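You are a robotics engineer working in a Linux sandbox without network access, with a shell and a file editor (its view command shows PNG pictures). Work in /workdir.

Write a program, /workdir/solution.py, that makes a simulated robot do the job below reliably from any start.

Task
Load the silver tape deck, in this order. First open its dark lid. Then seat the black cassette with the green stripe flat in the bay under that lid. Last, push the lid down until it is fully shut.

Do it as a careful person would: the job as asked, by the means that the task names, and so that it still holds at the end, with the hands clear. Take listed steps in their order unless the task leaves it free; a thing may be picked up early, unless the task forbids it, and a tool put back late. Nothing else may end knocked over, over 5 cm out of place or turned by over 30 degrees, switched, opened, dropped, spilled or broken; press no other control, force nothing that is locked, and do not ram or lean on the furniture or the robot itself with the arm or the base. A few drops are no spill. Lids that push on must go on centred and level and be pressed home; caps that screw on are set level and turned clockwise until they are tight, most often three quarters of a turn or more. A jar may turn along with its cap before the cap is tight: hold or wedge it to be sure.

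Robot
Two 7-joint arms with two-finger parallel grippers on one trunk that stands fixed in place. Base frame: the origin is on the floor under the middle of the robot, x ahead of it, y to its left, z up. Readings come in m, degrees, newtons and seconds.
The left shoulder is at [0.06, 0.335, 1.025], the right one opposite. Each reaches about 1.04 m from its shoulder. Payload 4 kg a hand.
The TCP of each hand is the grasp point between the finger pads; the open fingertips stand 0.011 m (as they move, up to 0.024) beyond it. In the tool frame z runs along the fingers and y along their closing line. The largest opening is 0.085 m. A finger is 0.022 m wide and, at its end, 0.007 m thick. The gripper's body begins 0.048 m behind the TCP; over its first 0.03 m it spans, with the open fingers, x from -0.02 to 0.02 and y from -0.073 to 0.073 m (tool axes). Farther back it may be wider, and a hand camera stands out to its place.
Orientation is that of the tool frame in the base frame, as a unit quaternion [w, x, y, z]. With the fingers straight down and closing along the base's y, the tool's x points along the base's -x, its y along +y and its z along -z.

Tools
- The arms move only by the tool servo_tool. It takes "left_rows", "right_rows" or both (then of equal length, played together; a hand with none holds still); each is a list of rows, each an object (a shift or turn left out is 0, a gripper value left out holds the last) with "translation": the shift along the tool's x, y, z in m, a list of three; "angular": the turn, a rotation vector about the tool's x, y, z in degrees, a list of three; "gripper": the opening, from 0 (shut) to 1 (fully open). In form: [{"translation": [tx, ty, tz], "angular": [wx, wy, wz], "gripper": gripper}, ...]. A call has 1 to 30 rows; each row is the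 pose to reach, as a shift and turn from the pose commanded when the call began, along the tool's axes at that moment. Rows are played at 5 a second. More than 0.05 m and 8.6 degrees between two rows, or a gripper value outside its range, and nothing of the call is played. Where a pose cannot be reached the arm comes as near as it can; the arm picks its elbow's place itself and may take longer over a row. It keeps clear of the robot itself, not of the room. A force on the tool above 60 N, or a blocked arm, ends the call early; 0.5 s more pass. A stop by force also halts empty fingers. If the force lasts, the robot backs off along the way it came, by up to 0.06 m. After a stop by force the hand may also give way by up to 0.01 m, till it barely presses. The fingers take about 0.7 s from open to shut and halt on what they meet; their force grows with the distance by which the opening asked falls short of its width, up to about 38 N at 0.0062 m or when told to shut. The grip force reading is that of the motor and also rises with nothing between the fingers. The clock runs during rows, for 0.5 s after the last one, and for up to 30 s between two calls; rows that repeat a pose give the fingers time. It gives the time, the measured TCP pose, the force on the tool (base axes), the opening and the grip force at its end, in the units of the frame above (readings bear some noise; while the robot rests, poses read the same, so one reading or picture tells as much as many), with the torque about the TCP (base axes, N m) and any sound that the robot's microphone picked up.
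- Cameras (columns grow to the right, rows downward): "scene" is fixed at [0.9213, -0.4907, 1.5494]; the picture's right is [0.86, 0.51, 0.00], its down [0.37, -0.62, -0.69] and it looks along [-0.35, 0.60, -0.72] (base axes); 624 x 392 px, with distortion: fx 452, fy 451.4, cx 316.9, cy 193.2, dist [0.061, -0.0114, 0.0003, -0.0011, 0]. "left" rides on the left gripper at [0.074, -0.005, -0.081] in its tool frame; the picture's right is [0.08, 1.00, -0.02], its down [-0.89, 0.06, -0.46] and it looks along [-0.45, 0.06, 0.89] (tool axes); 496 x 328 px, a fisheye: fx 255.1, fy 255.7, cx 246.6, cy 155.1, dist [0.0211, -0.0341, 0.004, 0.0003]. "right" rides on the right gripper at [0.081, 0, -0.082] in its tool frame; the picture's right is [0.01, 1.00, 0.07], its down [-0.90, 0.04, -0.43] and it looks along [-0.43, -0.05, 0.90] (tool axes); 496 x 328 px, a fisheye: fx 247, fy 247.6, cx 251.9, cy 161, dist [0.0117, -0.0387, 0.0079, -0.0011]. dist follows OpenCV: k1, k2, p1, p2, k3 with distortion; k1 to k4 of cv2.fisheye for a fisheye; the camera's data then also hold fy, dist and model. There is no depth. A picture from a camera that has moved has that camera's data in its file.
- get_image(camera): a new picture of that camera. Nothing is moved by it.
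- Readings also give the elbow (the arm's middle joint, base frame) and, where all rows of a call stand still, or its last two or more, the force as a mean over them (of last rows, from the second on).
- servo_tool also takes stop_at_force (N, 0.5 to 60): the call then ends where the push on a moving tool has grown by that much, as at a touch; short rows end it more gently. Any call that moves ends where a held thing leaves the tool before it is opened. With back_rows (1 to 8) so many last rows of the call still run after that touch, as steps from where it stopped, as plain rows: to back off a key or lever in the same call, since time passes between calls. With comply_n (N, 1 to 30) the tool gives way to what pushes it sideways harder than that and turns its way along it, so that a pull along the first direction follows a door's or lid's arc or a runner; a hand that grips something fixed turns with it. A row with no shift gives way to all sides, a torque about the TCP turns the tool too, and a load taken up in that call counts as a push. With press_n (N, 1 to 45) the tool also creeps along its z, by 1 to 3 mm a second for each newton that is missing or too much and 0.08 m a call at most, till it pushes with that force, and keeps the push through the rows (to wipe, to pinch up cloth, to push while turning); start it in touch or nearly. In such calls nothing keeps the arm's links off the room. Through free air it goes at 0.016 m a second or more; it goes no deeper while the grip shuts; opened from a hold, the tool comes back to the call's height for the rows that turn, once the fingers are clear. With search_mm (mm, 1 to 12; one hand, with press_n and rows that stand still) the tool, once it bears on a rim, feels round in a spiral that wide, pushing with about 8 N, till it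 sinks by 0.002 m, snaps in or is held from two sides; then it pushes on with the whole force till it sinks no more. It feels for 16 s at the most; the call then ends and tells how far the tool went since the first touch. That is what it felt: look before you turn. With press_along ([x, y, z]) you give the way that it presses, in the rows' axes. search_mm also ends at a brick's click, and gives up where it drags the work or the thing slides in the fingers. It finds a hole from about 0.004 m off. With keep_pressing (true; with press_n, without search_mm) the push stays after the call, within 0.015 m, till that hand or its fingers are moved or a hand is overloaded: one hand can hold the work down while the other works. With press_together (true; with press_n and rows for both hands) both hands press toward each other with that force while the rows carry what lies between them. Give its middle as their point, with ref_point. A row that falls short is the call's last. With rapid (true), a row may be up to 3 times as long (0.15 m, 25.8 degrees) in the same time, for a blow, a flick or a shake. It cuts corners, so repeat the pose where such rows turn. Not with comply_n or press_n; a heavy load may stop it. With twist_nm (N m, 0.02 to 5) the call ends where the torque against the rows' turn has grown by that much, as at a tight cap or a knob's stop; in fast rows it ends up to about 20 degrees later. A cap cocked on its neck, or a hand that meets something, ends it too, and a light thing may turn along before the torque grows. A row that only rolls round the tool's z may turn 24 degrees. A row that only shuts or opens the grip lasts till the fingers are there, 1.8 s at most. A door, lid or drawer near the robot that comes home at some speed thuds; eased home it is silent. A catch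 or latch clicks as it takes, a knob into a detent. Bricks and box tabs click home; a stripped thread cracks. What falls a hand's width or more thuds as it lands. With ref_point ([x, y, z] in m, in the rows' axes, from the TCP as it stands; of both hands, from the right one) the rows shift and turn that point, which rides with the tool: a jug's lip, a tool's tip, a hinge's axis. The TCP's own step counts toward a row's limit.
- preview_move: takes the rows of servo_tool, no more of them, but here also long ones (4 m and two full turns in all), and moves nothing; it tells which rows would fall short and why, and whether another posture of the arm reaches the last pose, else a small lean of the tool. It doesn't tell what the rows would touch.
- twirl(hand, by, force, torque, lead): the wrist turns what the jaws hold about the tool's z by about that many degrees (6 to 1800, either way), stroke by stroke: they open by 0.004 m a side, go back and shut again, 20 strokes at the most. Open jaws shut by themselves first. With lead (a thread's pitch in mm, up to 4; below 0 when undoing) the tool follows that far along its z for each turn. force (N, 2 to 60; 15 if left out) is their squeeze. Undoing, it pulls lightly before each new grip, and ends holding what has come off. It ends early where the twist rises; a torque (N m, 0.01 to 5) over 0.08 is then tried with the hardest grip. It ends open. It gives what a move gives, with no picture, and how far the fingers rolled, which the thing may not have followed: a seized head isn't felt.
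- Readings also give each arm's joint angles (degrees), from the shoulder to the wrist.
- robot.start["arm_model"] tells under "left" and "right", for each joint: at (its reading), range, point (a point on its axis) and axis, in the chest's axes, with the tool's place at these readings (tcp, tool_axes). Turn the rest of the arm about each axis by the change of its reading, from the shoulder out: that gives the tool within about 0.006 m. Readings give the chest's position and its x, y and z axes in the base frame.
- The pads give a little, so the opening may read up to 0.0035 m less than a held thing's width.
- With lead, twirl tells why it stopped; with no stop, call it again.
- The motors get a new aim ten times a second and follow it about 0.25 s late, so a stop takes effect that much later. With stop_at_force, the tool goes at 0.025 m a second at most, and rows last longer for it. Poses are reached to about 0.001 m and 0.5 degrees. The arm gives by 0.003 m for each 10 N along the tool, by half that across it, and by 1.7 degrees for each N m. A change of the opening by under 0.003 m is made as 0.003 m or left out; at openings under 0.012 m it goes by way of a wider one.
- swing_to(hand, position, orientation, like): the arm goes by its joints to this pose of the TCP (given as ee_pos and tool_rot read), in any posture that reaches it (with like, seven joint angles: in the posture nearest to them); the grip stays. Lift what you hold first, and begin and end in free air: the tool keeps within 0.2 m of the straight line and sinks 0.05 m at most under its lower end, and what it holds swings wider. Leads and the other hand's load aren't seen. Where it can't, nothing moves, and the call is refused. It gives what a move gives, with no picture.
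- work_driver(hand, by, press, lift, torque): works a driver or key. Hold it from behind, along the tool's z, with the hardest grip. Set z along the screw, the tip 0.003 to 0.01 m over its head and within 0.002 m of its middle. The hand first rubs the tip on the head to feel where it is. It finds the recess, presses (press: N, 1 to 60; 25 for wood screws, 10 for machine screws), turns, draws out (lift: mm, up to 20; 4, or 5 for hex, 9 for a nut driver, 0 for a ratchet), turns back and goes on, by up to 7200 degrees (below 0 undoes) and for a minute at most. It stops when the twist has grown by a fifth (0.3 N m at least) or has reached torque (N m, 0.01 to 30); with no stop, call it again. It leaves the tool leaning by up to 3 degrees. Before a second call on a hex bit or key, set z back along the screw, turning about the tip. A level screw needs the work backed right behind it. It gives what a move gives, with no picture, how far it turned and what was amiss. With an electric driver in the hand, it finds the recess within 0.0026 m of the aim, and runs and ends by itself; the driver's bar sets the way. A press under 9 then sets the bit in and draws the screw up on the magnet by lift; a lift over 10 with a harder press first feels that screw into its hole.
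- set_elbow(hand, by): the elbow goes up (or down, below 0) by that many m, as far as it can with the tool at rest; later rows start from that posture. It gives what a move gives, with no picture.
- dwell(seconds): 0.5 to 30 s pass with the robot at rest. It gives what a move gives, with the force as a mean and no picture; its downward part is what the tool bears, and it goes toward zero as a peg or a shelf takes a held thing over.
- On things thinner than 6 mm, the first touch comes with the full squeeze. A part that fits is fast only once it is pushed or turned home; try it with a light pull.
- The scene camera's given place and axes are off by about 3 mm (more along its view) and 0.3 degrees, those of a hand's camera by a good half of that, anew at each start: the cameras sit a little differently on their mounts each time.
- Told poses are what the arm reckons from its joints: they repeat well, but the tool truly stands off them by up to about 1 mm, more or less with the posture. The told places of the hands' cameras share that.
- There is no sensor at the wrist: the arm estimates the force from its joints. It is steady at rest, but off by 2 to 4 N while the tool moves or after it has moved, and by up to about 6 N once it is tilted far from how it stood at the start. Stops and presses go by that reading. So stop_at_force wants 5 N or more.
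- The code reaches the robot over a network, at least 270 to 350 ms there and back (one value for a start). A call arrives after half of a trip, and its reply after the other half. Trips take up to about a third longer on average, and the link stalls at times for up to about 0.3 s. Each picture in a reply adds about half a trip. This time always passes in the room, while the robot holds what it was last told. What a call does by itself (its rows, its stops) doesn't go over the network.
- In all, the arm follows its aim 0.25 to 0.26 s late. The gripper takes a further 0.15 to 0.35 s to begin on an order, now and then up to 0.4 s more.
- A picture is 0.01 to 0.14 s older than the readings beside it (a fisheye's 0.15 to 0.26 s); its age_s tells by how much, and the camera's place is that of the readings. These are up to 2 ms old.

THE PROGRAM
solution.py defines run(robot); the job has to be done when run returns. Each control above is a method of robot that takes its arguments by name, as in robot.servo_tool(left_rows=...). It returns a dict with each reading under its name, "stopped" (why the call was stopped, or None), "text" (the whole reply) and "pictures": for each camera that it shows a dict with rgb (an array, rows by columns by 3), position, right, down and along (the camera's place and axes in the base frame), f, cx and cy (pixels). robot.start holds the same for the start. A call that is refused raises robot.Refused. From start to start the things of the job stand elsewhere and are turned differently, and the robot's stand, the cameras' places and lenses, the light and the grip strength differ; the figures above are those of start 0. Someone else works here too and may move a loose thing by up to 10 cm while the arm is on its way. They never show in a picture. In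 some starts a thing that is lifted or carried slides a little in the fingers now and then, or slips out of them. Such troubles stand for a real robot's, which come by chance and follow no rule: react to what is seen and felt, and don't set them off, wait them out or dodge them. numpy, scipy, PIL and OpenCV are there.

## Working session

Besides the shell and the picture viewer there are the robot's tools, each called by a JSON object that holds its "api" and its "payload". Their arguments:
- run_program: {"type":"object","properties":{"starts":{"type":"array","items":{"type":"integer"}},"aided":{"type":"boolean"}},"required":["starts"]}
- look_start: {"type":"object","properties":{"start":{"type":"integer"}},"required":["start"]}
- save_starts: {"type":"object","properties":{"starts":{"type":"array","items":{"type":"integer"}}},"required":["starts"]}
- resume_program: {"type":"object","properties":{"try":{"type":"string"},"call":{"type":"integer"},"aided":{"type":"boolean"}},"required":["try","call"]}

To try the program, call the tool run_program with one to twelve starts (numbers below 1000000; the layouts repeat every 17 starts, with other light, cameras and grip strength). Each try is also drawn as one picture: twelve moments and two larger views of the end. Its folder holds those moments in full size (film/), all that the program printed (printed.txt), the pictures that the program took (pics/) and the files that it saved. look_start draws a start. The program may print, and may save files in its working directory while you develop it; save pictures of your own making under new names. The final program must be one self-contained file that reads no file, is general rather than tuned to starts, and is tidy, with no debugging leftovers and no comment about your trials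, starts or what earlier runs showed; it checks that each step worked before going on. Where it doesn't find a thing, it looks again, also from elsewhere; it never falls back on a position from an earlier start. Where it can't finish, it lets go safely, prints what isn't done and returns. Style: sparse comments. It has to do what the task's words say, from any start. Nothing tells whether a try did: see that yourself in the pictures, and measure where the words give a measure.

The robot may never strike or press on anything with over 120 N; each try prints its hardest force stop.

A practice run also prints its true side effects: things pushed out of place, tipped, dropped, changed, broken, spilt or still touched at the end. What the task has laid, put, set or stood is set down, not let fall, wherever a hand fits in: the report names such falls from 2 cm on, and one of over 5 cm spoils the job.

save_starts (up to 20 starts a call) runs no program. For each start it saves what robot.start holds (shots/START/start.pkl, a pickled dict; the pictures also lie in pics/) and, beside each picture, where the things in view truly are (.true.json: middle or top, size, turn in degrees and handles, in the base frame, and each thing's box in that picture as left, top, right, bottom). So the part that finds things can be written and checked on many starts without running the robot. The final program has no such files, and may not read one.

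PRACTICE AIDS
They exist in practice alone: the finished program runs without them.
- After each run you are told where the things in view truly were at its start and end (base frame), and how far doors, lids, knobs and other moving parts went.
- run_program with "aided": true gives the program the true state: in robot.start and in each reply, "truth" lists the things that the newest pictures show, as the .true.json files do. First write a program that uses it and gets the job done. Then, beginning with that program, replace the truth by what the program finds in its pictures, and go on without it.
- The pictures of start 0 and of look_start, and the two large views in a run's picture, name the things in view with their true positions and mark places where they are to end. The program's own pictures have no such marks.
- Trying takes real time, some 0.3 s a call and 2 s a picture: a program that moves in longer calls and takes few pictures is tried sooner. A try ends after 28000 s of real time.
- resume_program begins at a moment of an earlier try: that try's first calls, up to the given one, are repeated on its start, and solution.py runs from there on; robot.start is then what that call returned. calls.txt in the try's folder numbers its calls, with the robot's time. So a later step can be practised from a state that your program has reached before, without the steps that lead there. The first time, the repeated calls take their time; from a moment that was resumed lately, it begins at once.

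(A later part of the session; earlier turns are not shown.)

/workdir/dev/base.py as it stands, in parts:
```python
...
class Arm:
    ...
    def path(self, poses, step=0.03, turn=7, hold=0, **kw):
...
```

```bash
cd /workdir; cat dev/p3_job.py
```

```text
# ---------------------------------------------------------------- the job

SEAT = shift(-0.049, 0, FLOOR + 0.006)
SIDE_VIEW = shift(-0.14, -0.02, 0.075) @ tool(30, 90)
ROUND_VIEWS = [shift(-0.2, 0, 0.13) @ tool(18, 15), SIDE_VIEW, shift(-0.15, 0.02, 0.08) @ tool(30, 270),
               shift(-0.18, 0, 0.06) @ tool(45, 180)]
BEFORE_LID = shift(-0.145, 0, 0.09) @ tool(40, 180)
CLEAR = shift(-0.24, 0, 0.16) @ tool(30, 180)
APPROACH_OPENING, RELEASE_OPENING = 0.078, 0.071
HOLDING_OPENING = 0.054  # fingers that shut further would lengthen onto a dropped cassette
CARRY_HEIGHT = 0.006
GRIPPING_TIPS = np.array([[x, y, tip_reach(0.064)] for x in (-0.011, 0.011) for y in (-0.039, 0.039)])


class Unfinished(Exception):
    pass


def hand_points(opening):
    blocks = finger_blocks(opening) + [CAMERA_BODY, WRIST_BODY]
    return np.concatenate([list(product(*np.linspace(*block, 5).T)) for block in blocks])


HAND_POINTS = np.concatenate([hand_points(APPROACH_OPENING), hand_points(0.064)])


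def fingertips(pitch, opening):
    """The tool's pose, pitched ahead, about the low edge of its two fingertips."""
    return tool(pitch, 180) @ shift(0.011, 0, -tip_reach(opening))


def grip_on_cassette(roll, lean, skew, depth):
    """The tool's pose in the cassette's frame, with the fingers on its long sides.

    It leans along those sides and is skewed across them; the higher finger reaches depth below the top.
    """
    axes = turn(y=skew) @ turn(lean) @ tool(0, roll)
    pads = apply(axes, [[[x, y, tip_reach(0.064)] for x in (-0.011, 0.011)] for y in (-0.032, 0.032)])
    along = 0.009 * np.sin(np.radians(lean)) - pads[..., 1].mean()
    up = 0.006 - depth - pads[..., 2].min(1).max()
    return shift(up * np.tan(np.radians(skew)), along, up) @ axes


class Job:
    def __init__(self, robot):
        self.robot = robot
        self.arm = Arm(robot)
        self.overview = self.deck = self.lid = self.cassette = self.held = self.origin = None
        self.heading = 0

    # Looking

    def survey(self):
        """Pictures of the whole work top, each from another place."""
        yield View(self.robot.get_image(camera='scene')['pictures']['scene'])
        for y, roll in ((-0.1, 180), (0.12, 150), (-0.32, 200)):
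            self.arm.move(shift(0.55, y, 1.08) @ tool(45, roll), opening=OPEN)
            yield self.arm.look()
        yield View(self.robot.get_image(camera='scene')['pictures']['scene'])

    def get_ready(self):
        park_left_hand(self.robot)
        for x, y in ((0.4, -0.25), (0.33, -0.3), (0.48, -0.2)):
            try:
                return self.arm.swing(shift(x, y, 1.18) @ tool(0, 15))
            except self.robot.Refused:
                continue

    def find_deck(self):
        planes = [(np.eye(4), box(450, 1050, -550, 550, 0, z)) for z in (770, 850, 930)]
        for view in self.survey():
            for lid in (0, None):
                deck = search_deck(view, planes, lid, LEVEL)
                if deck is not None and self.measure_deck(deck):
                    self.overview = view
                    return
        raise Unfinished('the tape deck was not found')

    def measure_deck(self, deck):
        """Look from all round; that gives the deck's pose and the hand camera's true place."""
        self.arm.mount[:] = 0
        views, sightings = [], []
        for stand in ROUND_VIEWS:
            self.arm.move(deck @ stand, opening=OPEN)
            view = self.arm.look()
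            seen = sight_deck(view, deck)
            if seen is not None and (not views or is_near(seen, deck, 0.028, 5)):
                views.append(view)
                sightings.append(seen)
                deck = sightings[0]
            elif not views:
                break
        if len(views) < 3:
            return False
        deck, _ = fit(views, reconcile(views, sightings), deck_shape(None), LEVEL, mount_freedom=MOUNT_FREEDOM)
        lid = lid_angle(views[1], deck)
        deck, shares = fit(views, deck, deck_shape(lid), LEVEL, mount_freedom=MOUNT_FREEDOM)
        if lid is None or min(shares) < 0.55 or np.abs(self.arm.mount / MOUNT_FREEDOM).max() > 6:
            return False
        self.deck, self.lid = deck, lid
        return True

    def inspect_deck(self):
        """Update the deck's place and its lid's angle."""
        self.arm.move(self.deck @ SIDE_VIEW, opening=OPEN)
        view = self.arm.look()
        deck = search_deck(view, [(self.deck, box(-260, -20, -120, 120, 0, -13.9))], None, FLAT, [self.deck])
        lid = None if deck is None else lid_angle(view, deck)
        if lid is not None:
            deck, _ = fit([view], deck, deck_shape(lid), FLAT)
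            lid = lid_angle(view, deck)
        if lid is None:
            self.arm.move(self.deck @ CLEAR)
            self.find_deck()
        else:
            self.deck, self.lid = deck, lid

    def over(self, pose, pitch, roll):
        """A place to look at something from, clear of the open lid."""
        x, y, z = apply(inv(self.deck), pose[:3, 3])
        return self.deck @ shift(min(x - 0.05, -0.13), y, max(z + 0.085, 0.055)) @ tool(pitch, roll)

    def cassette_views(self):
        if self.cassette is None:
            yield self.overview
        else:
            for rise, pitch, roll in ((0, 30, 90), (0.07, 40, 180)):
                self.arm.move(shift(z=rise) @ self.over(self.cassette, pitch, roll), opening=OPEN)
                yield self.arm.look()
        yield from self.survey()

    def find_cassette(self):
        """Find it on the top, on the deck or leaning against it; gives the close pictures of it."""
        lying = [(self.deck, box(-500, 100, -450, 450, 0, -50.7)), (self.deck, box(-190, 10, -90, 90, 0, -4))]
        leaning = [(self.deck @ shift(-0.168, 0, FLOOR) @ turn(y=-slope), box(-70, 40, -130, 130, 0, 12))
                   for slope in (25, 45, 65)]
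        for view in self.cassette_views():
            for planes in (lying, leaning):
                pose = search_cassette(view, planes, LOOSE if view.screens else FLAT)
                views = None if pose is None else self.measure_cassette(pose)
                if views:
                    return views
        raise Unfinished('the black cassette with the green stripe was not found')

    def measure_cassette(self, pose):
        """Fix its pose by two close pictures that agree."""
        views = []
        for pitch, roll in ((30, 90), (45, 180), (30, 250), (20, 130), (30, 50)):
            self.arm.move(self.over(pose, pitch, roll), opening=OPEN)
            view = self.arm.look()
            seen = search_cassette(view, [(pose, box(-140, 140, -140, 140, 0, 6))], LOOSE)
            if seen is None:
                continue
            views = views + [view] if is_near(seen, pose, 0.008, 10) else [view]
            pose, shares = fit(views, seen, label_shape, LOOSE)
            if len(views) > 1 and min(shares) > 0.4:
                self.cassette = self.settled(views, pose)
                return views
        return None

    def settled(self, views, pose):
        """Fit the pose anew as a level one if the cassette lies on the bare top."""
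        if tilt_of(pose) < 3 and pose[2, 3] < self.deck[2, 3] + FOOT + 0.01:
            return fit(views, shift(*pose[:3, 3]) @ turn(z=yaw_of(pose)), label_shape, LEVEL)[0]
        return pose

    def follow_deck(self, views, freedom, reaches):
        """Correct the deck's place by pictures in which the cassette may hide a part of it."""
        views = [View(view.picture, view.mount, view.screens + [(self.cassette, CASSETTE * 1.05)]) for view in views]
        deck, shares = fit(views, self.deck, deck_shape(self.lid), freedom, reaches)
        if min(shares) > 0.4:
            self.deck = deck

    def is_seated(self):
        pose = inv(self.deck) @ self.cassette
        behind_bar = apply(pose, corners(CASSETTE))[:, 0].min() > BARS[0][1, 0] - 0.001
        between_bars = abs(pose[1, 3]) < 0.0035 and abs(pose[0, 1]) < 0.1
        return behind_bar and between_bars and abs(pose[2, 3] - SEAT[2, 3]) < 0.003 and tilt_of(pose) < 1.8

    # The lid

    def on_lid(self, angle, point, pitch, finger):
        """The tool's pose that brings a point of the fingers to a point of the lid."""
        spot = apply(turn(y=angle), point)
        return self.deck @ shift(*spot) @ tool(pitch, 180) @ shift(*-np.array(finger))

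    def lift_tab(self, squeeze):
        """Pinch the tab by its sides and raise the lid until the fingers fit under it."""
        arm, start = self.arm, 0 if self.lid < 3 else self.lid
        finger = [0.006, 0, tip_reach(0.039) - 0.0035]
        arc = [self.on_lid(angle, [-0.1025, 0, 0.002], 47 - 0.5 * angle, finger)
               for angle in start + (32 - start) * np.linspace(0, 1, 9) ** 1.5]
        arm.move(arc[0] @ shift(z=-0.02), opening=0.052, stride=0.015)
        if arm.move(arc[0], stop_at_force=10):
            arm.grip(squeeze)
            arm.move(*arc[1:], touching=True)
            arm.grip(0.052)
        arm.move(arm.aim @ shift(z=-0.025), self.deck @ BEFORE_LID, stride=0.012)

    def push_lid_up(self):
        finger = [0.011, 0, tip_reach(0.052)]
        arc = [self.on_lid(angle, [-0.075, 0, -0.0015], 50, finger) for angle in np.linspace(self.lid - 12, 97, 12)]
        if self.arm.move(arc[0] @ shift(z=-0.04), opening=0.052, stride=0.02):
            self.arm.move(*arc, stride=0.012, touching=True)
            self.arm.move(self.arm.aim @ shift(z=-0.03), self.deck @ BEFORE_LID)

    def open_lid(self):
        squeeze = 0.037
        for _ in range(6):
            if self.lid > 90:
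                return
            if self.lid < 23:
                self.lift_tab(squeeze)
                squeeze = 0
            else:
                self.push_lid_up()
            self.inspect_deck()
        raise Unfinished('the lid did not open')

    def shut_lid(self):
        arm = self.arm
        for press in (0.008, 0.014, 0.02, 0.026):
            if self.lid > 45:
                hook = [self.on_lid(angle, [-0.107, 0, 0.004], 55, [-0.011, 0, tip_reach(0) - 0.012])
                        for angle in np.linspace(self.lid + 8, 38, 11)]
                arm.move(self.deck @ shift(-0.11, 0, 0.15) @ tool(55, 180), opening=0)
                if arm.move(shift(z=0.025) @ hook[0], stride=0.02):
                    arm.move(*hook, stride=0.012, touching=True)
                self.lid = 30
            arc = [self.on_lid(angle, [-0.097, 0, 0.0055], 40, [-0.011, 0, tip_reach(0)])
                   for angle in np.linspace(self.lid + 12, 3, 8)]
            if arm.move(*arc, opening=0, stride=0.012, touching=True):
                arm.move(shift(z=-0.005 - press) @ arc[-1], stride=0.001, touching=True)
            arm.move(shift(z=0.03) @ arm.pose, stride=0.012)
            self.inspect_deck()
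            if self.lid < 0.9:
                return
        raise Unfinished('the lid did not shut fully')

    # The cassette

    def is_free(self, pose):
        """Whether the hand clears the top and the deck."""
        points = apply(inv(self.deck) @ pose, HAND_POINTS)
        for part, block in fixed_parts([BODY] + WALLS + KEYS + BARS) + lid_parts(self.lid):
            local = apply(inv(part), points)
            if ((local > block[0] - 0.0008) & (local < block[1] + 0.0008)).all(1).any():
                return False
        return points[:, 2].min() > FOOT - 0.002

    def holding_at(self, held, edge, least_pitch):
        """The tool's pose with the cassette's near edge at a place, or higher if the fingertips stand out below.

        The far edge is pitched up as far as the arm's reach asks.
        """
        def pitched(pitch):
            pose = turn(y=-pitch) @ shift(0.032, 0, 0.006) @ turn(z=self.heading) @ inv(held)
            return shift(*edge) @ shift(z=max(-0.002 - apply(pose, GRIPPING_TIPS)[:, 2].min(), 0)) @ pose

        poses = [pitched(pitch) for pitch in range(50)]
        steep = [pose for pose in poses if abs(pose[2, 1]) >= np.sin(np.radians(least_pitch))]
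        return first_in_reach(self.deck @ pose for pose in steep or poses)

    def release_pose(self, held):
        """The cassette rests on the bay's front bar here: a finger doesn't fit in behind that."""
        return self.holding_at(held, [-0.091, 0, FLOOR + 0.0025], 18)

    def plan_grip(self):
        """The plainest grip that can be reached here and at the bay, in the cassette's frame, or None."""
        rolls = {roll: coordinates(self.cassette @ tool(0, roll))[6] for roll in (90, 270)}

        def cost(choice):
            roll, lean, skew, depth = choice
            camera_sinks = lean * (roll - 180) > 0
            turning = abs(rolls[roll] - roll - 20) + roll / 2
            return abs(lean) * (1 + camera_sinks) + 2.5 * abs(skew) - 3000 * depth + turning / 100

        if tilt_of(self.cassette) < 3 and self.cassette[2, 3] < self.deck[2, 3] + FOOT + 0.012:
            choices = product(rolls, range(-15, 16, 3), [0], [0.0105, 0.009])
        else:
            choices = [choice for choice in product(rolls, range(-30, 31, 6), range(-16, 17, 2), [0.01, 0.007, 0.005])
                       if choice[3] + 0.0011 * abs(choice[2]) < 0.023]
        for choice in sorted(choices, key=cost):
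            grip = grip_on_cassette(*choice)
            if in_reach(self.cassette @ grip) and self.is_free(self.cassette @ grip):
                for heading in (0, 180):
                    self.heading = heading
                    if tilt_of(self.release_pose(inv(grip)) @ inv(grip)) < 36:
                        return grip
        return None

    def still_there(self, view):
        pose, (share,) = fit([view], self.cassette, label_shape, LEVEL, WIDE)
        return share > 0.3 and is_near(pose, self.cassette, 0.006, 4)

    def pick(self, grip, views):
        arm = self.arm
        pose = self.cassette @ grip
        arm.move(backed_off(pose, 0.09), opening=OPEN)
        arm.move(backed_off(pose, 0.032), stride=0.015)
        view = arm.look()
        if self.still_there(view):
            views = views + [view]
            self.cassette = self.settled(views, fit(views, self.cassette, label_shape, LOOSE)[0])
            pose = self.cassette @ grip
            arm.move(backed_off(pose, 0.015), opening=APPROACH_OPENING, stride=0.008)
            arm.move(pose, stop_at_force=8)
            if is_near(arm.pose, pose, 0.003, 3) and self.still_there(arm.look()):
                if abs(arm.grip(HOLDING_OPENING) - 0.064) < 0.0045:
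                    self.held, self.origin = inv(grip), self.cassette
                    return True
                arm.grip(APPROACH_OPENING)
        arm.move(backed_off(arm.aim, 0.02), backed_off(pose, 0.09), stride=0.015)
        return False

    def carry(self, *poses, **options):
        """Move with the cassette; tells whether it got there in the fingers."""
        arm = self.arm
        arrived = arm.width > 0.058 and arm.move(*poses, **options)
        self.cassette = arm.pose @ self.held
        if not arrived:
            arm.grip(HOLDING_OPENING)
        if arm.width < 0.058:
            self.held = None
            arm.move(backed_off(arm.aim, 0.04), stride=0.012)
        elif not arrived:
            self.put_back()
        return self.held is not None

    def put_back(self):
        """Set the cassette down where it was taken from."""
        arm = self.arm
        home = self.origin @ inv(self.held)
        rise = max(self.deck[2, 3] + 0.02 - self.origin[2, 3], 0.02)
        if not is_near(arm.pose, home, 0.05, 10):
            arm.move(backed_off(arm.aim, 0.015), backed_off(home, rise), stride=0.015)
        arm.move(backed_off(home, 0.01), home, stride=0.005, stop_at_force=8)
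        arm.grip(APPROACH_OPENING)
        self.held, self.cassette = None, self.origin
        arm.move(backed_off(arm.aim, 0.05), stride=0.012)

    def aim_at_bay(self):
        """See the held cassette and the bay in one picture; gives the pose to let go in."""
        arm = self.arm
        view = arm.look()
        seen = search_cassette(view, [(arm.pose @ self.held, box(-20, 30, -40, 40, 0, 6))], IN_FINGERS)
        if seen is not None:
            self.cassette, self.held = seen, inv(arm.pose) @ seen
        self.follow_deck([view], FLAT * [1, 1, 1, 1, 1, 0.02], WIDE[2:])
        return self.release_pose(self.held)

    def way_to_bay(self):
        """Poses that take the held cassette low over the deck's front and keys."""
        start = self.arm.aim
        ahead, aside, height = apply(inv(self.deck), self.cassette[:3, 3])
        stations = [(-0.15, 0, CARRY_HEIGHT, 7), (-0.092, 0, 0.002, 18)]
        back = np.zeros(3)
        if height < FLOOR:
            stations = [(x, np.clip(aside, -0.045, 0.045), CARRY_HEIGHT, 0) for x in (-0.258, -0.205)] + stations
            back = -max(ahead + 0.24, 0) * self.deck[:3, 0]
        return [shift(z=0.014) @ start, backed_off(shift(*back) @ start, 0.028),
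                *(self.holding_at(self.held, edge, pitch) for *edge, pitch in stations)]

    def insert(self):
        arm = self.arm
        if not self.carry(*self.way_to_bay()):
            return
        if not self.carry(shift(z=0.005) @ self.aim_at_bay(), stride=0.005):
            return
        release = self.aim_at_bay()
        if self.carry(shift(z=0.004) @ release, release, stride=0.002, touching=True):
            arm.grip(RELEASE_OPENING)
            self.held, self.cassette = None, self.deck @ SEAT
            self.push_home()

    def push_home(self):
        """Push the cassette off the front bar with the finger that has just let go of its near side."""
        arm = self.arm
        roll = 0 if arm.aim[:3, 0] @ self.deck[:3, 1] > 0 else 180
        finger = shift(0, RELEASE_OPENING / 2, -tip_reach(RELEASE_OPENING)) @ turn(z=roll)
        edge = self.deck @ SEAT @ shift(-0.031, 0, 0.003)
        home = first_in_reach(edge @ tool(pitch, 90) @ finger for pitch in range(22, 45))
        arm.move(shift(z=0.005) @ arm.aim, home, stride=0.0025, touching=True)
        arm.move(arm.aim @ shift(z=-0.05), stride=0.012)

    def slide(self, goal, sink=0.0):
        """Rest the fingertips on the cassette and slide its middle to a place in the deck's frame."""
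        arm = self.arm
        top = apply(inv(self.deck) @ self.cassette, [0, 0, 0.006])
        first, last = (self.deck @ shift(*place) @ fingertips(42, 0) for place in (top, [*goal[:2], top[2] - sink]))
        if arm.move(shift(z=0.04) @ first, shift(z=0.008) @ first, opening=0, stride=0.012):
            if arm.move(shift(z=-0.004) @ first, stride=0.002, touching=True):
                bearing_down = shift(z=arm.pose[2, 3] - first[2, 3] - 0.0025)
                arm.move(bearing_down @ first, bearing_down @ last, stride=0.002, touching=True)
        arm.move(shift(z=0.04) @ arm.aim, stride=0.01)

    def rake(self, start, finish, y, z, pitch, opening):
        """Push the cassette by an edge with two fingertips along the deck's x, which also squares it up."""
        arm = self.arm
        first, last = (self.deck @ shift(x, y, z) @ fingertips(pitch, opening) for x in (start, finish))
        above = shift(z=0.02) @ first
        if arm.move(backed_off(above, 0.05), above, opening=opening, stride=0.015):
            arm.move(first, last, stride=0.005, stop_at_force=8)
        arm.move(shift(0.004 * np.sign(start - finish), 0, 0.04) @ arm.aim, stride=0.01)

    def nudge(self, home):
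        """Bring a cassette that can't be gripped into the bay, or to where it can be; the keys bear no load."""
        pose = inv(self.deck) @ self.cassette
        x, y, z = pose[:3, 3]
        near, far = np.sort(apply(pose, corners(CASSETTE))[:, 0])[[0, -1]]
        askew = abs(pose[0, 1])
        on_front_bar = near < BARS[0][0, 0] or (near < BARS[0][1, 0] + 0.002 and pose[0, 2] > 0.035)
        if z > FLOOR and abs(y) < 0.085:
            if near < KEYS[0][1, 0]:
                self.rake(far + 0.018, -0.108 if askew < 0.8 else -0.09, np.clip(y, -0.03, 0.03), -0.01, 35, 0.04)
            elif askew > 0.08 or on_front_bar:
                finish = np.clip(x - 0.032 + 0.04 * askew, -0.08, -0.065)
                self.rake(near - 0.014, finish - 0.004, np.clip(y, -0.01, 0.01), FLOOR + 0.0075, 55, 0.068)
            else:
                self.slide([SEAT[0, 3], -np.clip(y, -0.001, 0.001)])
        elif tilt_of(pose) > 20:
            self.slide(pose[:2, 3] + 0.018 * unit(pose[:2, 2]), sink=z - FOOT - 0.008)
        elif home is not None and gap(home, self.cassette)[0] > 0.03:
            self.slide(pose[:2, 3] + 0.04 * unit((inv(self.deck) @ home - pose)[:2, 3]))
        else:
            too_far = overreach(shift(*self.cassette[:3, 3] + 0.03 * UP) @ tool())
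            self.slide([x - 1.2 * too_far - 0.025 if too_far > -0.015 else x + 0.015, y])

    def load_cassette(self):
        home, missed, centred = None, None, False
        for _ in range(14):
            views = self.find_cassette()
            if self.origin is not None:
                self.follow_deck(views, FLAT, WIDE)
            if self.is_seated():
                if centred or gap(self.cassette, self.deck @ SEAT)[0] < 0.006:
                    return
                centred = True
                self.slide(SEAT[:2, 3])
                continue
            grip = self.plan_grip()
            if home is None and grip is not None:
                home = self.cassette
            if grip is None or (missed is not None and is_near(missed, self.cassette, 0.004, 3)):
                missed = None
                self.nudge(home)
            elif self.pick(grip, views):
                self.insert()
            else:
                missed = self.cassette
        raise Unfinished('the cassette could not be seated')

    def withdraw(self):
        arm = self.arm
        if self.held is not None:
            self.put_back()
        if self.deck is not None:
            arm.move(arm.aim @ shift(z=-0.05), stride=0.015)
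            arm.move(self.deck @ CLEAR, opening=OPEN)


def run(robot):
    job = Job(robot)
    steps = [('find the tape deck', job.find_deck), ('open the lid', job.open_lid),
             ('seat the cassette', job.load_cassette), ('shut the lid', job.shut_lid)]
    try:
        job.get_ready()
        while steps:
            steps[0][1]()
            steps.pop(0)
        print('Done: the cassette is seated and the lid is shut.')
    except (Unfinished, robot.Refused) as trouble:
        print(f"Stopped, as {trouble}. Not done: {', '.join(name for name, _ in steps)}.")
    try:
        job.withdraw()
    except robot.Refused as trouble:
        print(f'Not done: drawing the hand back ({trouble}).')
```

View /workdir/runs/035_start23807/film.png

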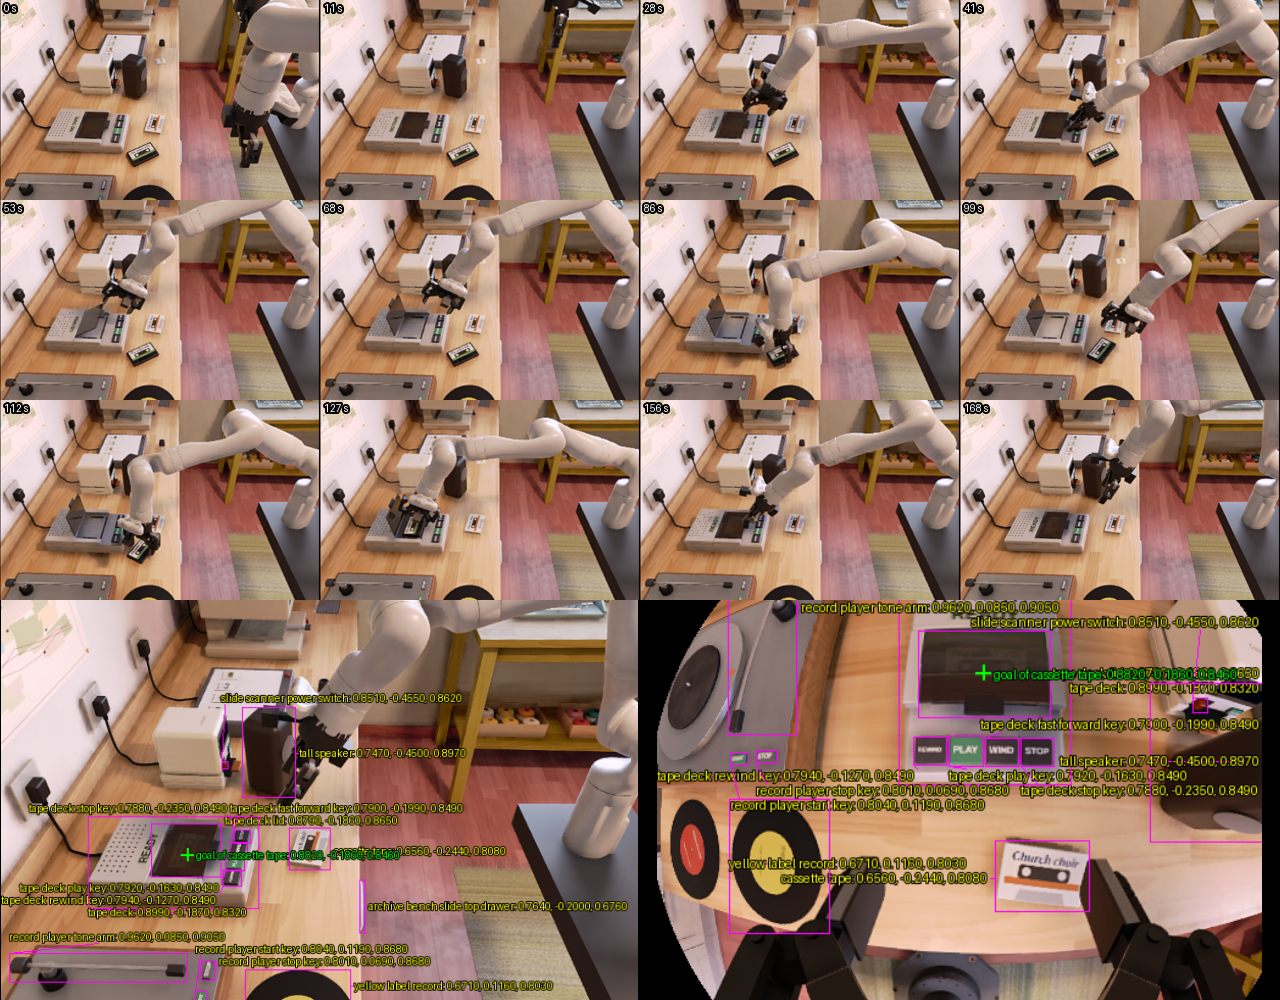

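View /workdir/runs/035_start27214/film.png

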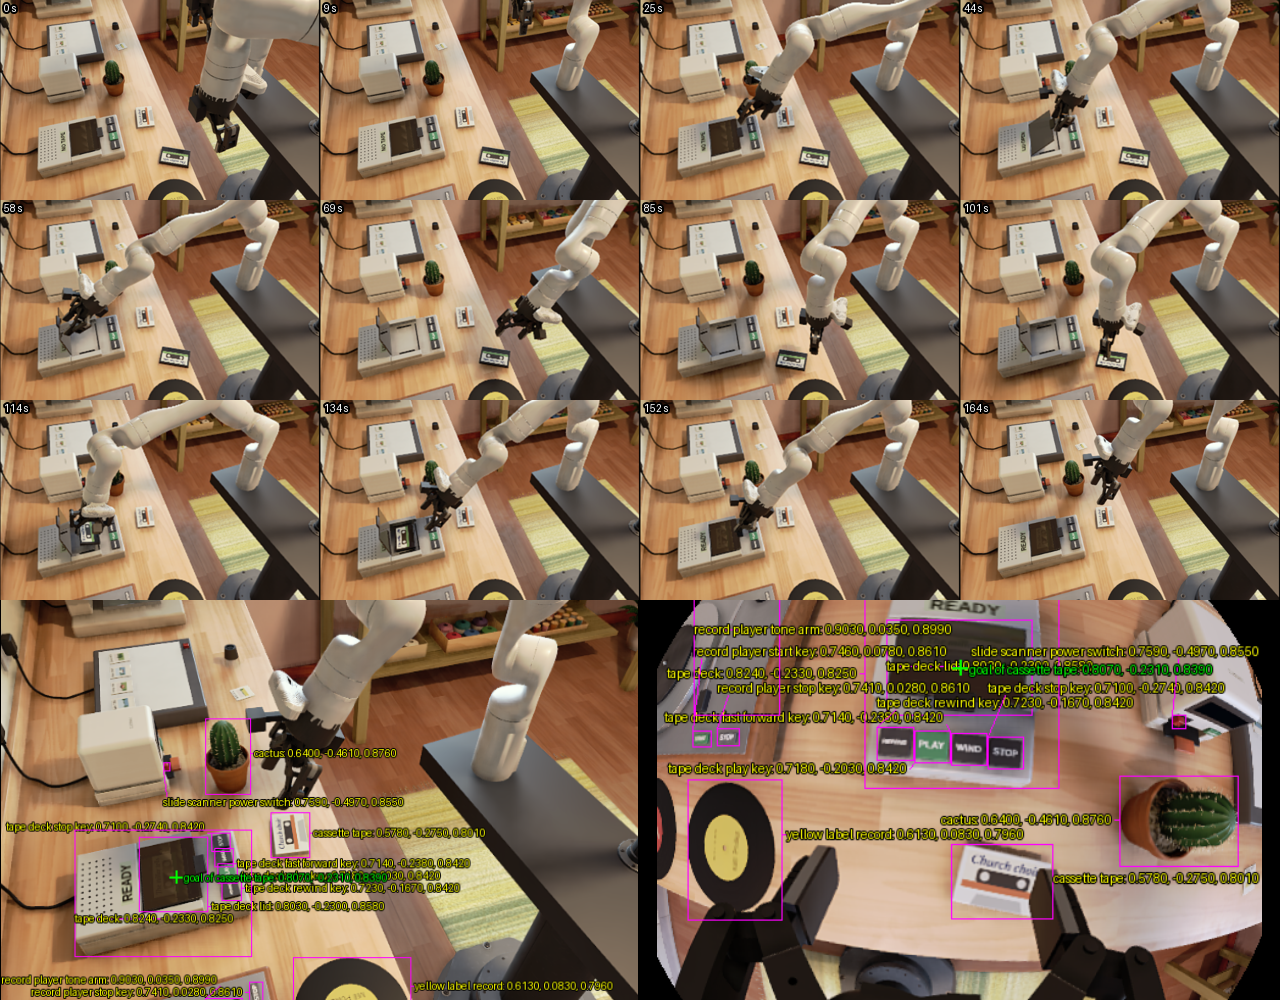

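```bash
cd /workdir/runs; for d in 035_start23807 035_start28916; do echo $d; sed -n 30,50p $d/calls.txt | cut -c1-220; ls $d/pics | grep png | tr '\n' ' '; echo; done; ls 035_start27214/pics | grep png | tr '\n' ' '
```

```text
035_start23807
30 80.2 s servo_tool
31 82.0 s servo_tool
32 82.3 s get_image
33 84.2 s servo_tool
34 86.0 s servo_tool
35 86.3 s get_image
36 87.9 s servo_tool
37 90.3 s servo_tool
38 91.5 s servo_tool
39 93.4 s servo_tool
40 95.6 s servo_tool
41 96.0 s get_image
42 98.5 s servo_tool
43 98.8 s get_image
44 102.7 s servo_tool
45 103.0 s get_image
46 106.6 s servo_tool
47 108.5 s servo_tool
48 108.8 s get_image
49 110.6 s servo_tool
50 112.2 s servo_tool
000_left.png 000_right.png 000_scene.png 005_scene.png 008_right.png 010_right.png 014_right.png 017_right.png 028_right.png 035_right.png 037_right.png 040_right.png 044_right.png 048_right.png 055_right.png 058_right.png 060_right.png 064_right.png 068_right.png 071_right.png 074_right.png 081_right.png 083_right.png 086_right.png 097_right.png 
035_start28916
30 71.2 s servo_tool
31 73.0 s servo_tool
32 73.3 s get_image
33 75.1 s servo_tool
34 76.6 s servo_tool
35 76.9 s get_image
36 78.5 s servo_tool
37 80.2 s servo_tool
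38 81.1 s servo_tool
39 82.9 s servo_tool
40 86.7 s servo_tool
41 87.0 s get_image
42 89.3 s servo_tool
43 89.6 s get_image
44 93.3 s servo_tool
45 93.6 s get_image
46 99.0 s servo_tool
47 100.6 s servo_tool
48 102.3 s servo_tool
49 102.6 s get_image
50 104.4 s servo_tool
000_left.png 000_right.png 000_scene.png 004_scene.png 007_right.png 009_right.png 013_right.png 016_right.png 027_right.png 034_right.png 036_right.png 039_right.png 042_right.png 046_right.png 054_right.png 056_right.png 059_right.png 064_right.png 068_right.png 073_right.png 075_right.png 082_right.png 085_right.png 087_right.png 099_right.png 
000_left.png 000_right.png 000_scene.png 004_scene.png 007_right.png 009_right.png 013_right.png 016_right.png 027_right.png 034_right.png 037_right.png 039_right.png 044_right.png 048_right.png 051_right.png 053_right.png 058_right.png 062_right.png 066_right.png 068_right.png 076_right.png 078_right.png 081_right.png 092_right.png 
```

```bash
cd /workdir; cat > /tmp/mont.py <<'E'
import glob,os
from PIL import Image, ImageDraw
def pics(d): return sorted(p for p in glob.glob(d+'/pics/*_right.png') if not os.path.basename(p).startswith('000'))
ds=sorted(glob.glob('runs/035_*'))
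W,H=400,264
m=Image.new('RGB',(W*4,H*3))
for i,d in enumerate(ds):
    im=Image.open(pics(d)[-2]).convert('RGB').resize((W,H)); ImageDraw.Draw(im).text((4,4),d[14:],fill='yellow')
    m.paste(im,(W*(i%4),H*(i//4)))
m.save('/tmp/seated12.png')
odd=[20411,22103,25513,27214,30605,23807,28916]
W,H=300,198
m=Image.new('RGB',(W*5,H*len(odd)))
for r,s in enumerate(odd):
    p=pics(f'runs/035_start{s}')
    for c,k in enumerate([6,8,9,10,11]):
        im=Image.open(p[k]).convert('RGB').resize((W,H)); ImageDraw.Draw(im).text((4,4),f'{s} {os.path.basename(p[k])[:3]}',fill='yellow')
        m.paste(im,(W*c,H*r))
m.save('/tmp/odd.png')
E
python /tmp/mont.py
```

```text
(no output)
```

View /tmp/seated12.png

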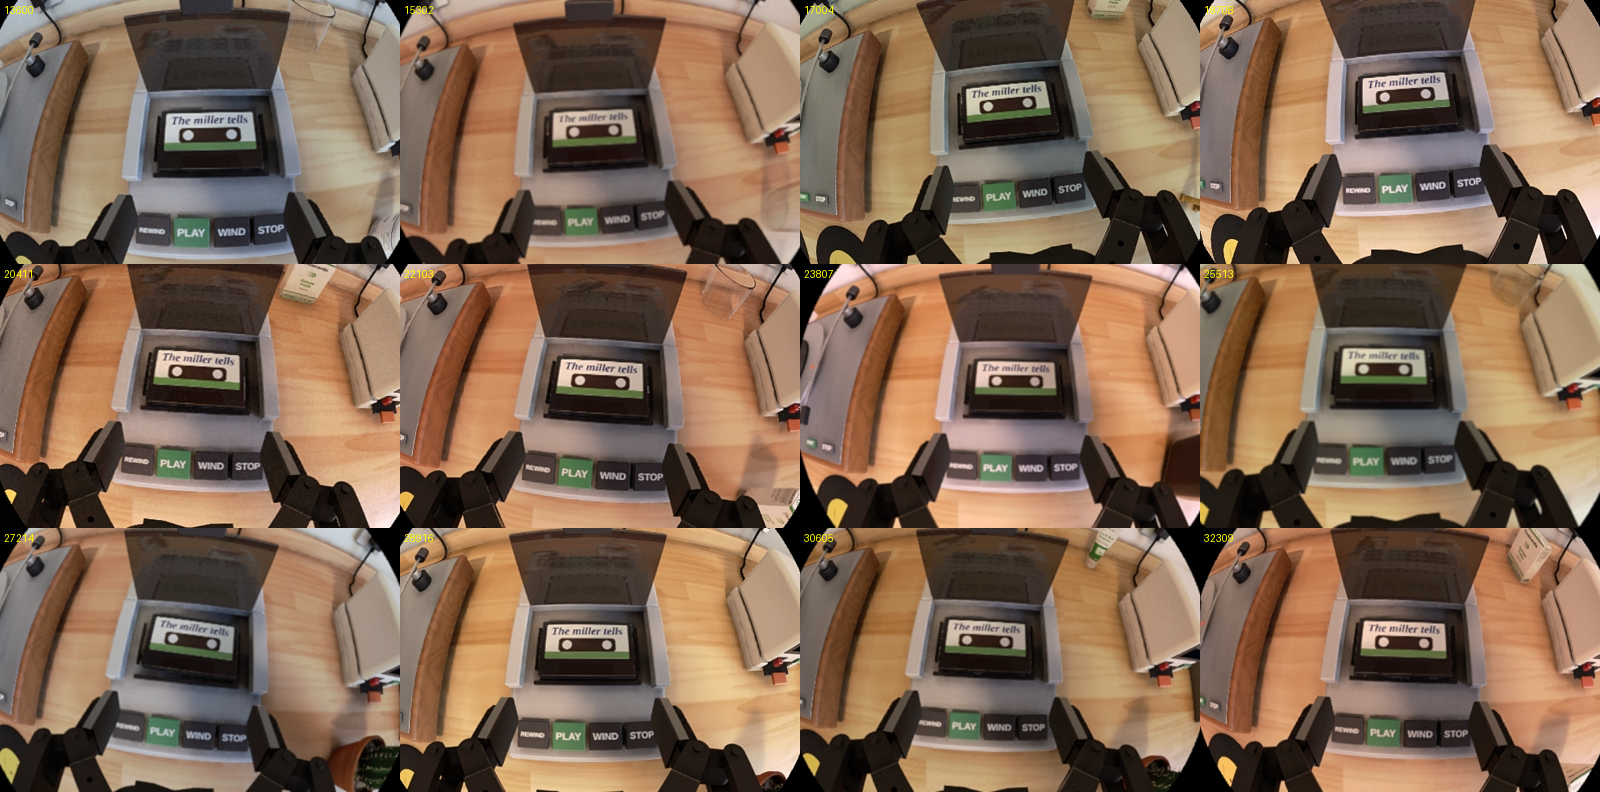

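View /tmp/odd.png

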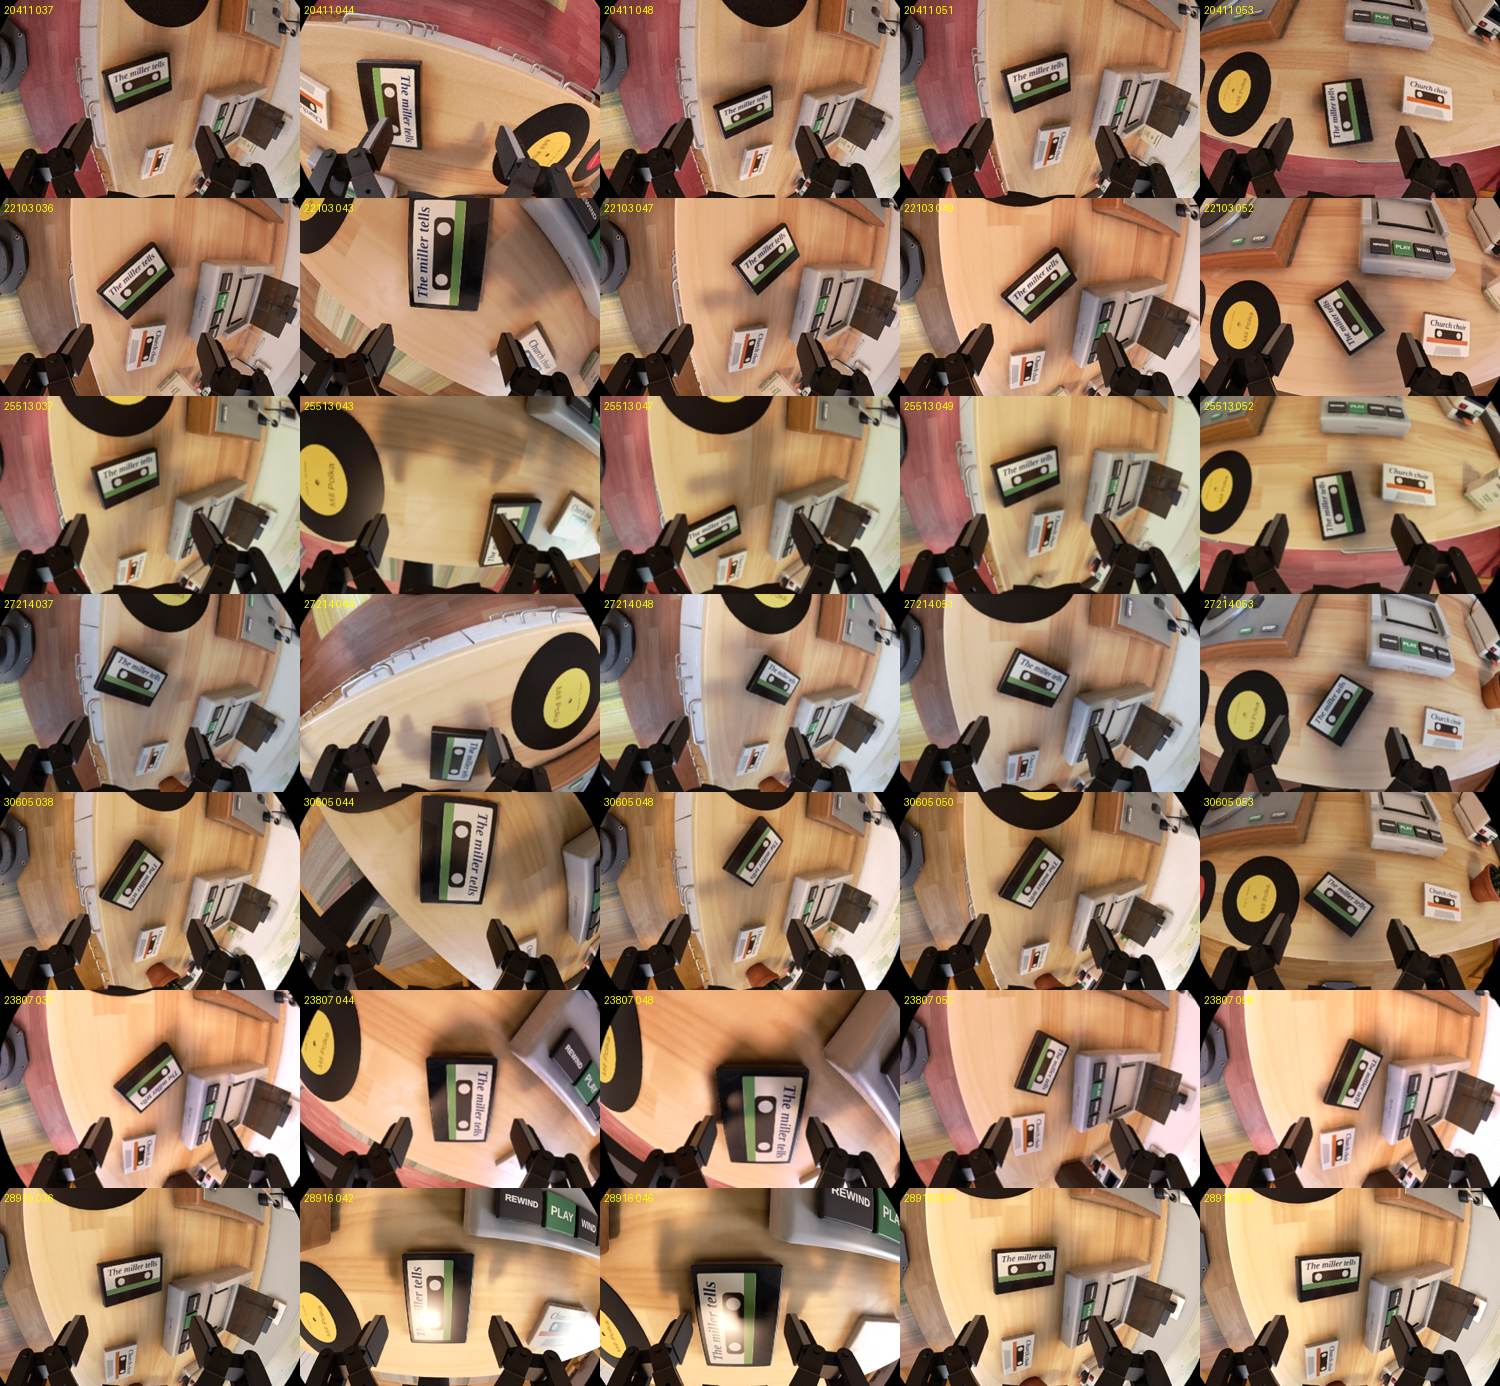

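```bash
cd /workdir; grep -nE "open\(|pickle|truth|\.save|imwrite|np\.load|debug|DEBUG|sleep|dwell" solution.py; echo ---; grep -nE "^import|^from|print\(" solution.py; echo ---; grep -n "#" solution.py; echo ---; head -12 solution.py; python -m pyflakes solution.py 2>&1 | head; cat dev/p1_vision.py dev/p2_arm.py dev/p3_job.py | diff - solution.py | head -5
```

```text
---
7:from itertools import product
9:import cv2
10:import numpy as np
11:from scipy.ndimage import map_coordinates
12:from scipy.optimize import least_squares
13:from scipy.spatial.transform import Rotation
1066:        print('Done: the cassette is seated and the lid is shut.')
1068:        print(f"Stopped, as {trouble}. Not done: {', '.join(name for name, _ in steps)}.")
1072:        print(f'Not done: drawing the hand back ({trouble}).')
---
39:# ---------------------------------------------------------------- geometry
107:# ---------------------------------------------------------------- pictures
168:# An edge list has one row per sample: its place, the edge's direction, the way to its bright side.
462:# ---------------------------------------------------------------- the working arm
596:# ---------------------------------------------------------------- the job
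605:HOLDING_OPENING = 0.054  # fingers that shut further would lengthen onto a dropped cassette
646:    # Looking
775:    # The lid
835:    # The cassette
---
"""Load the tape deck: open its lid, seat the black cassette in the bay, push the lid shut.

Poses are 4x4 matrices in the base frame. The deck's frame lies in the middle of the lid's hinge,
x toward the back, y to the left, z up. The cassette's frame lies in its middle and is parallel
to the deck's once it is seated.
"""
from itertools import product

import cv2
import numpy as np
from scipy.ndimage import map_coordinates
from scipy.optimize import least_squares
python3.13: No module named pyflakes
```

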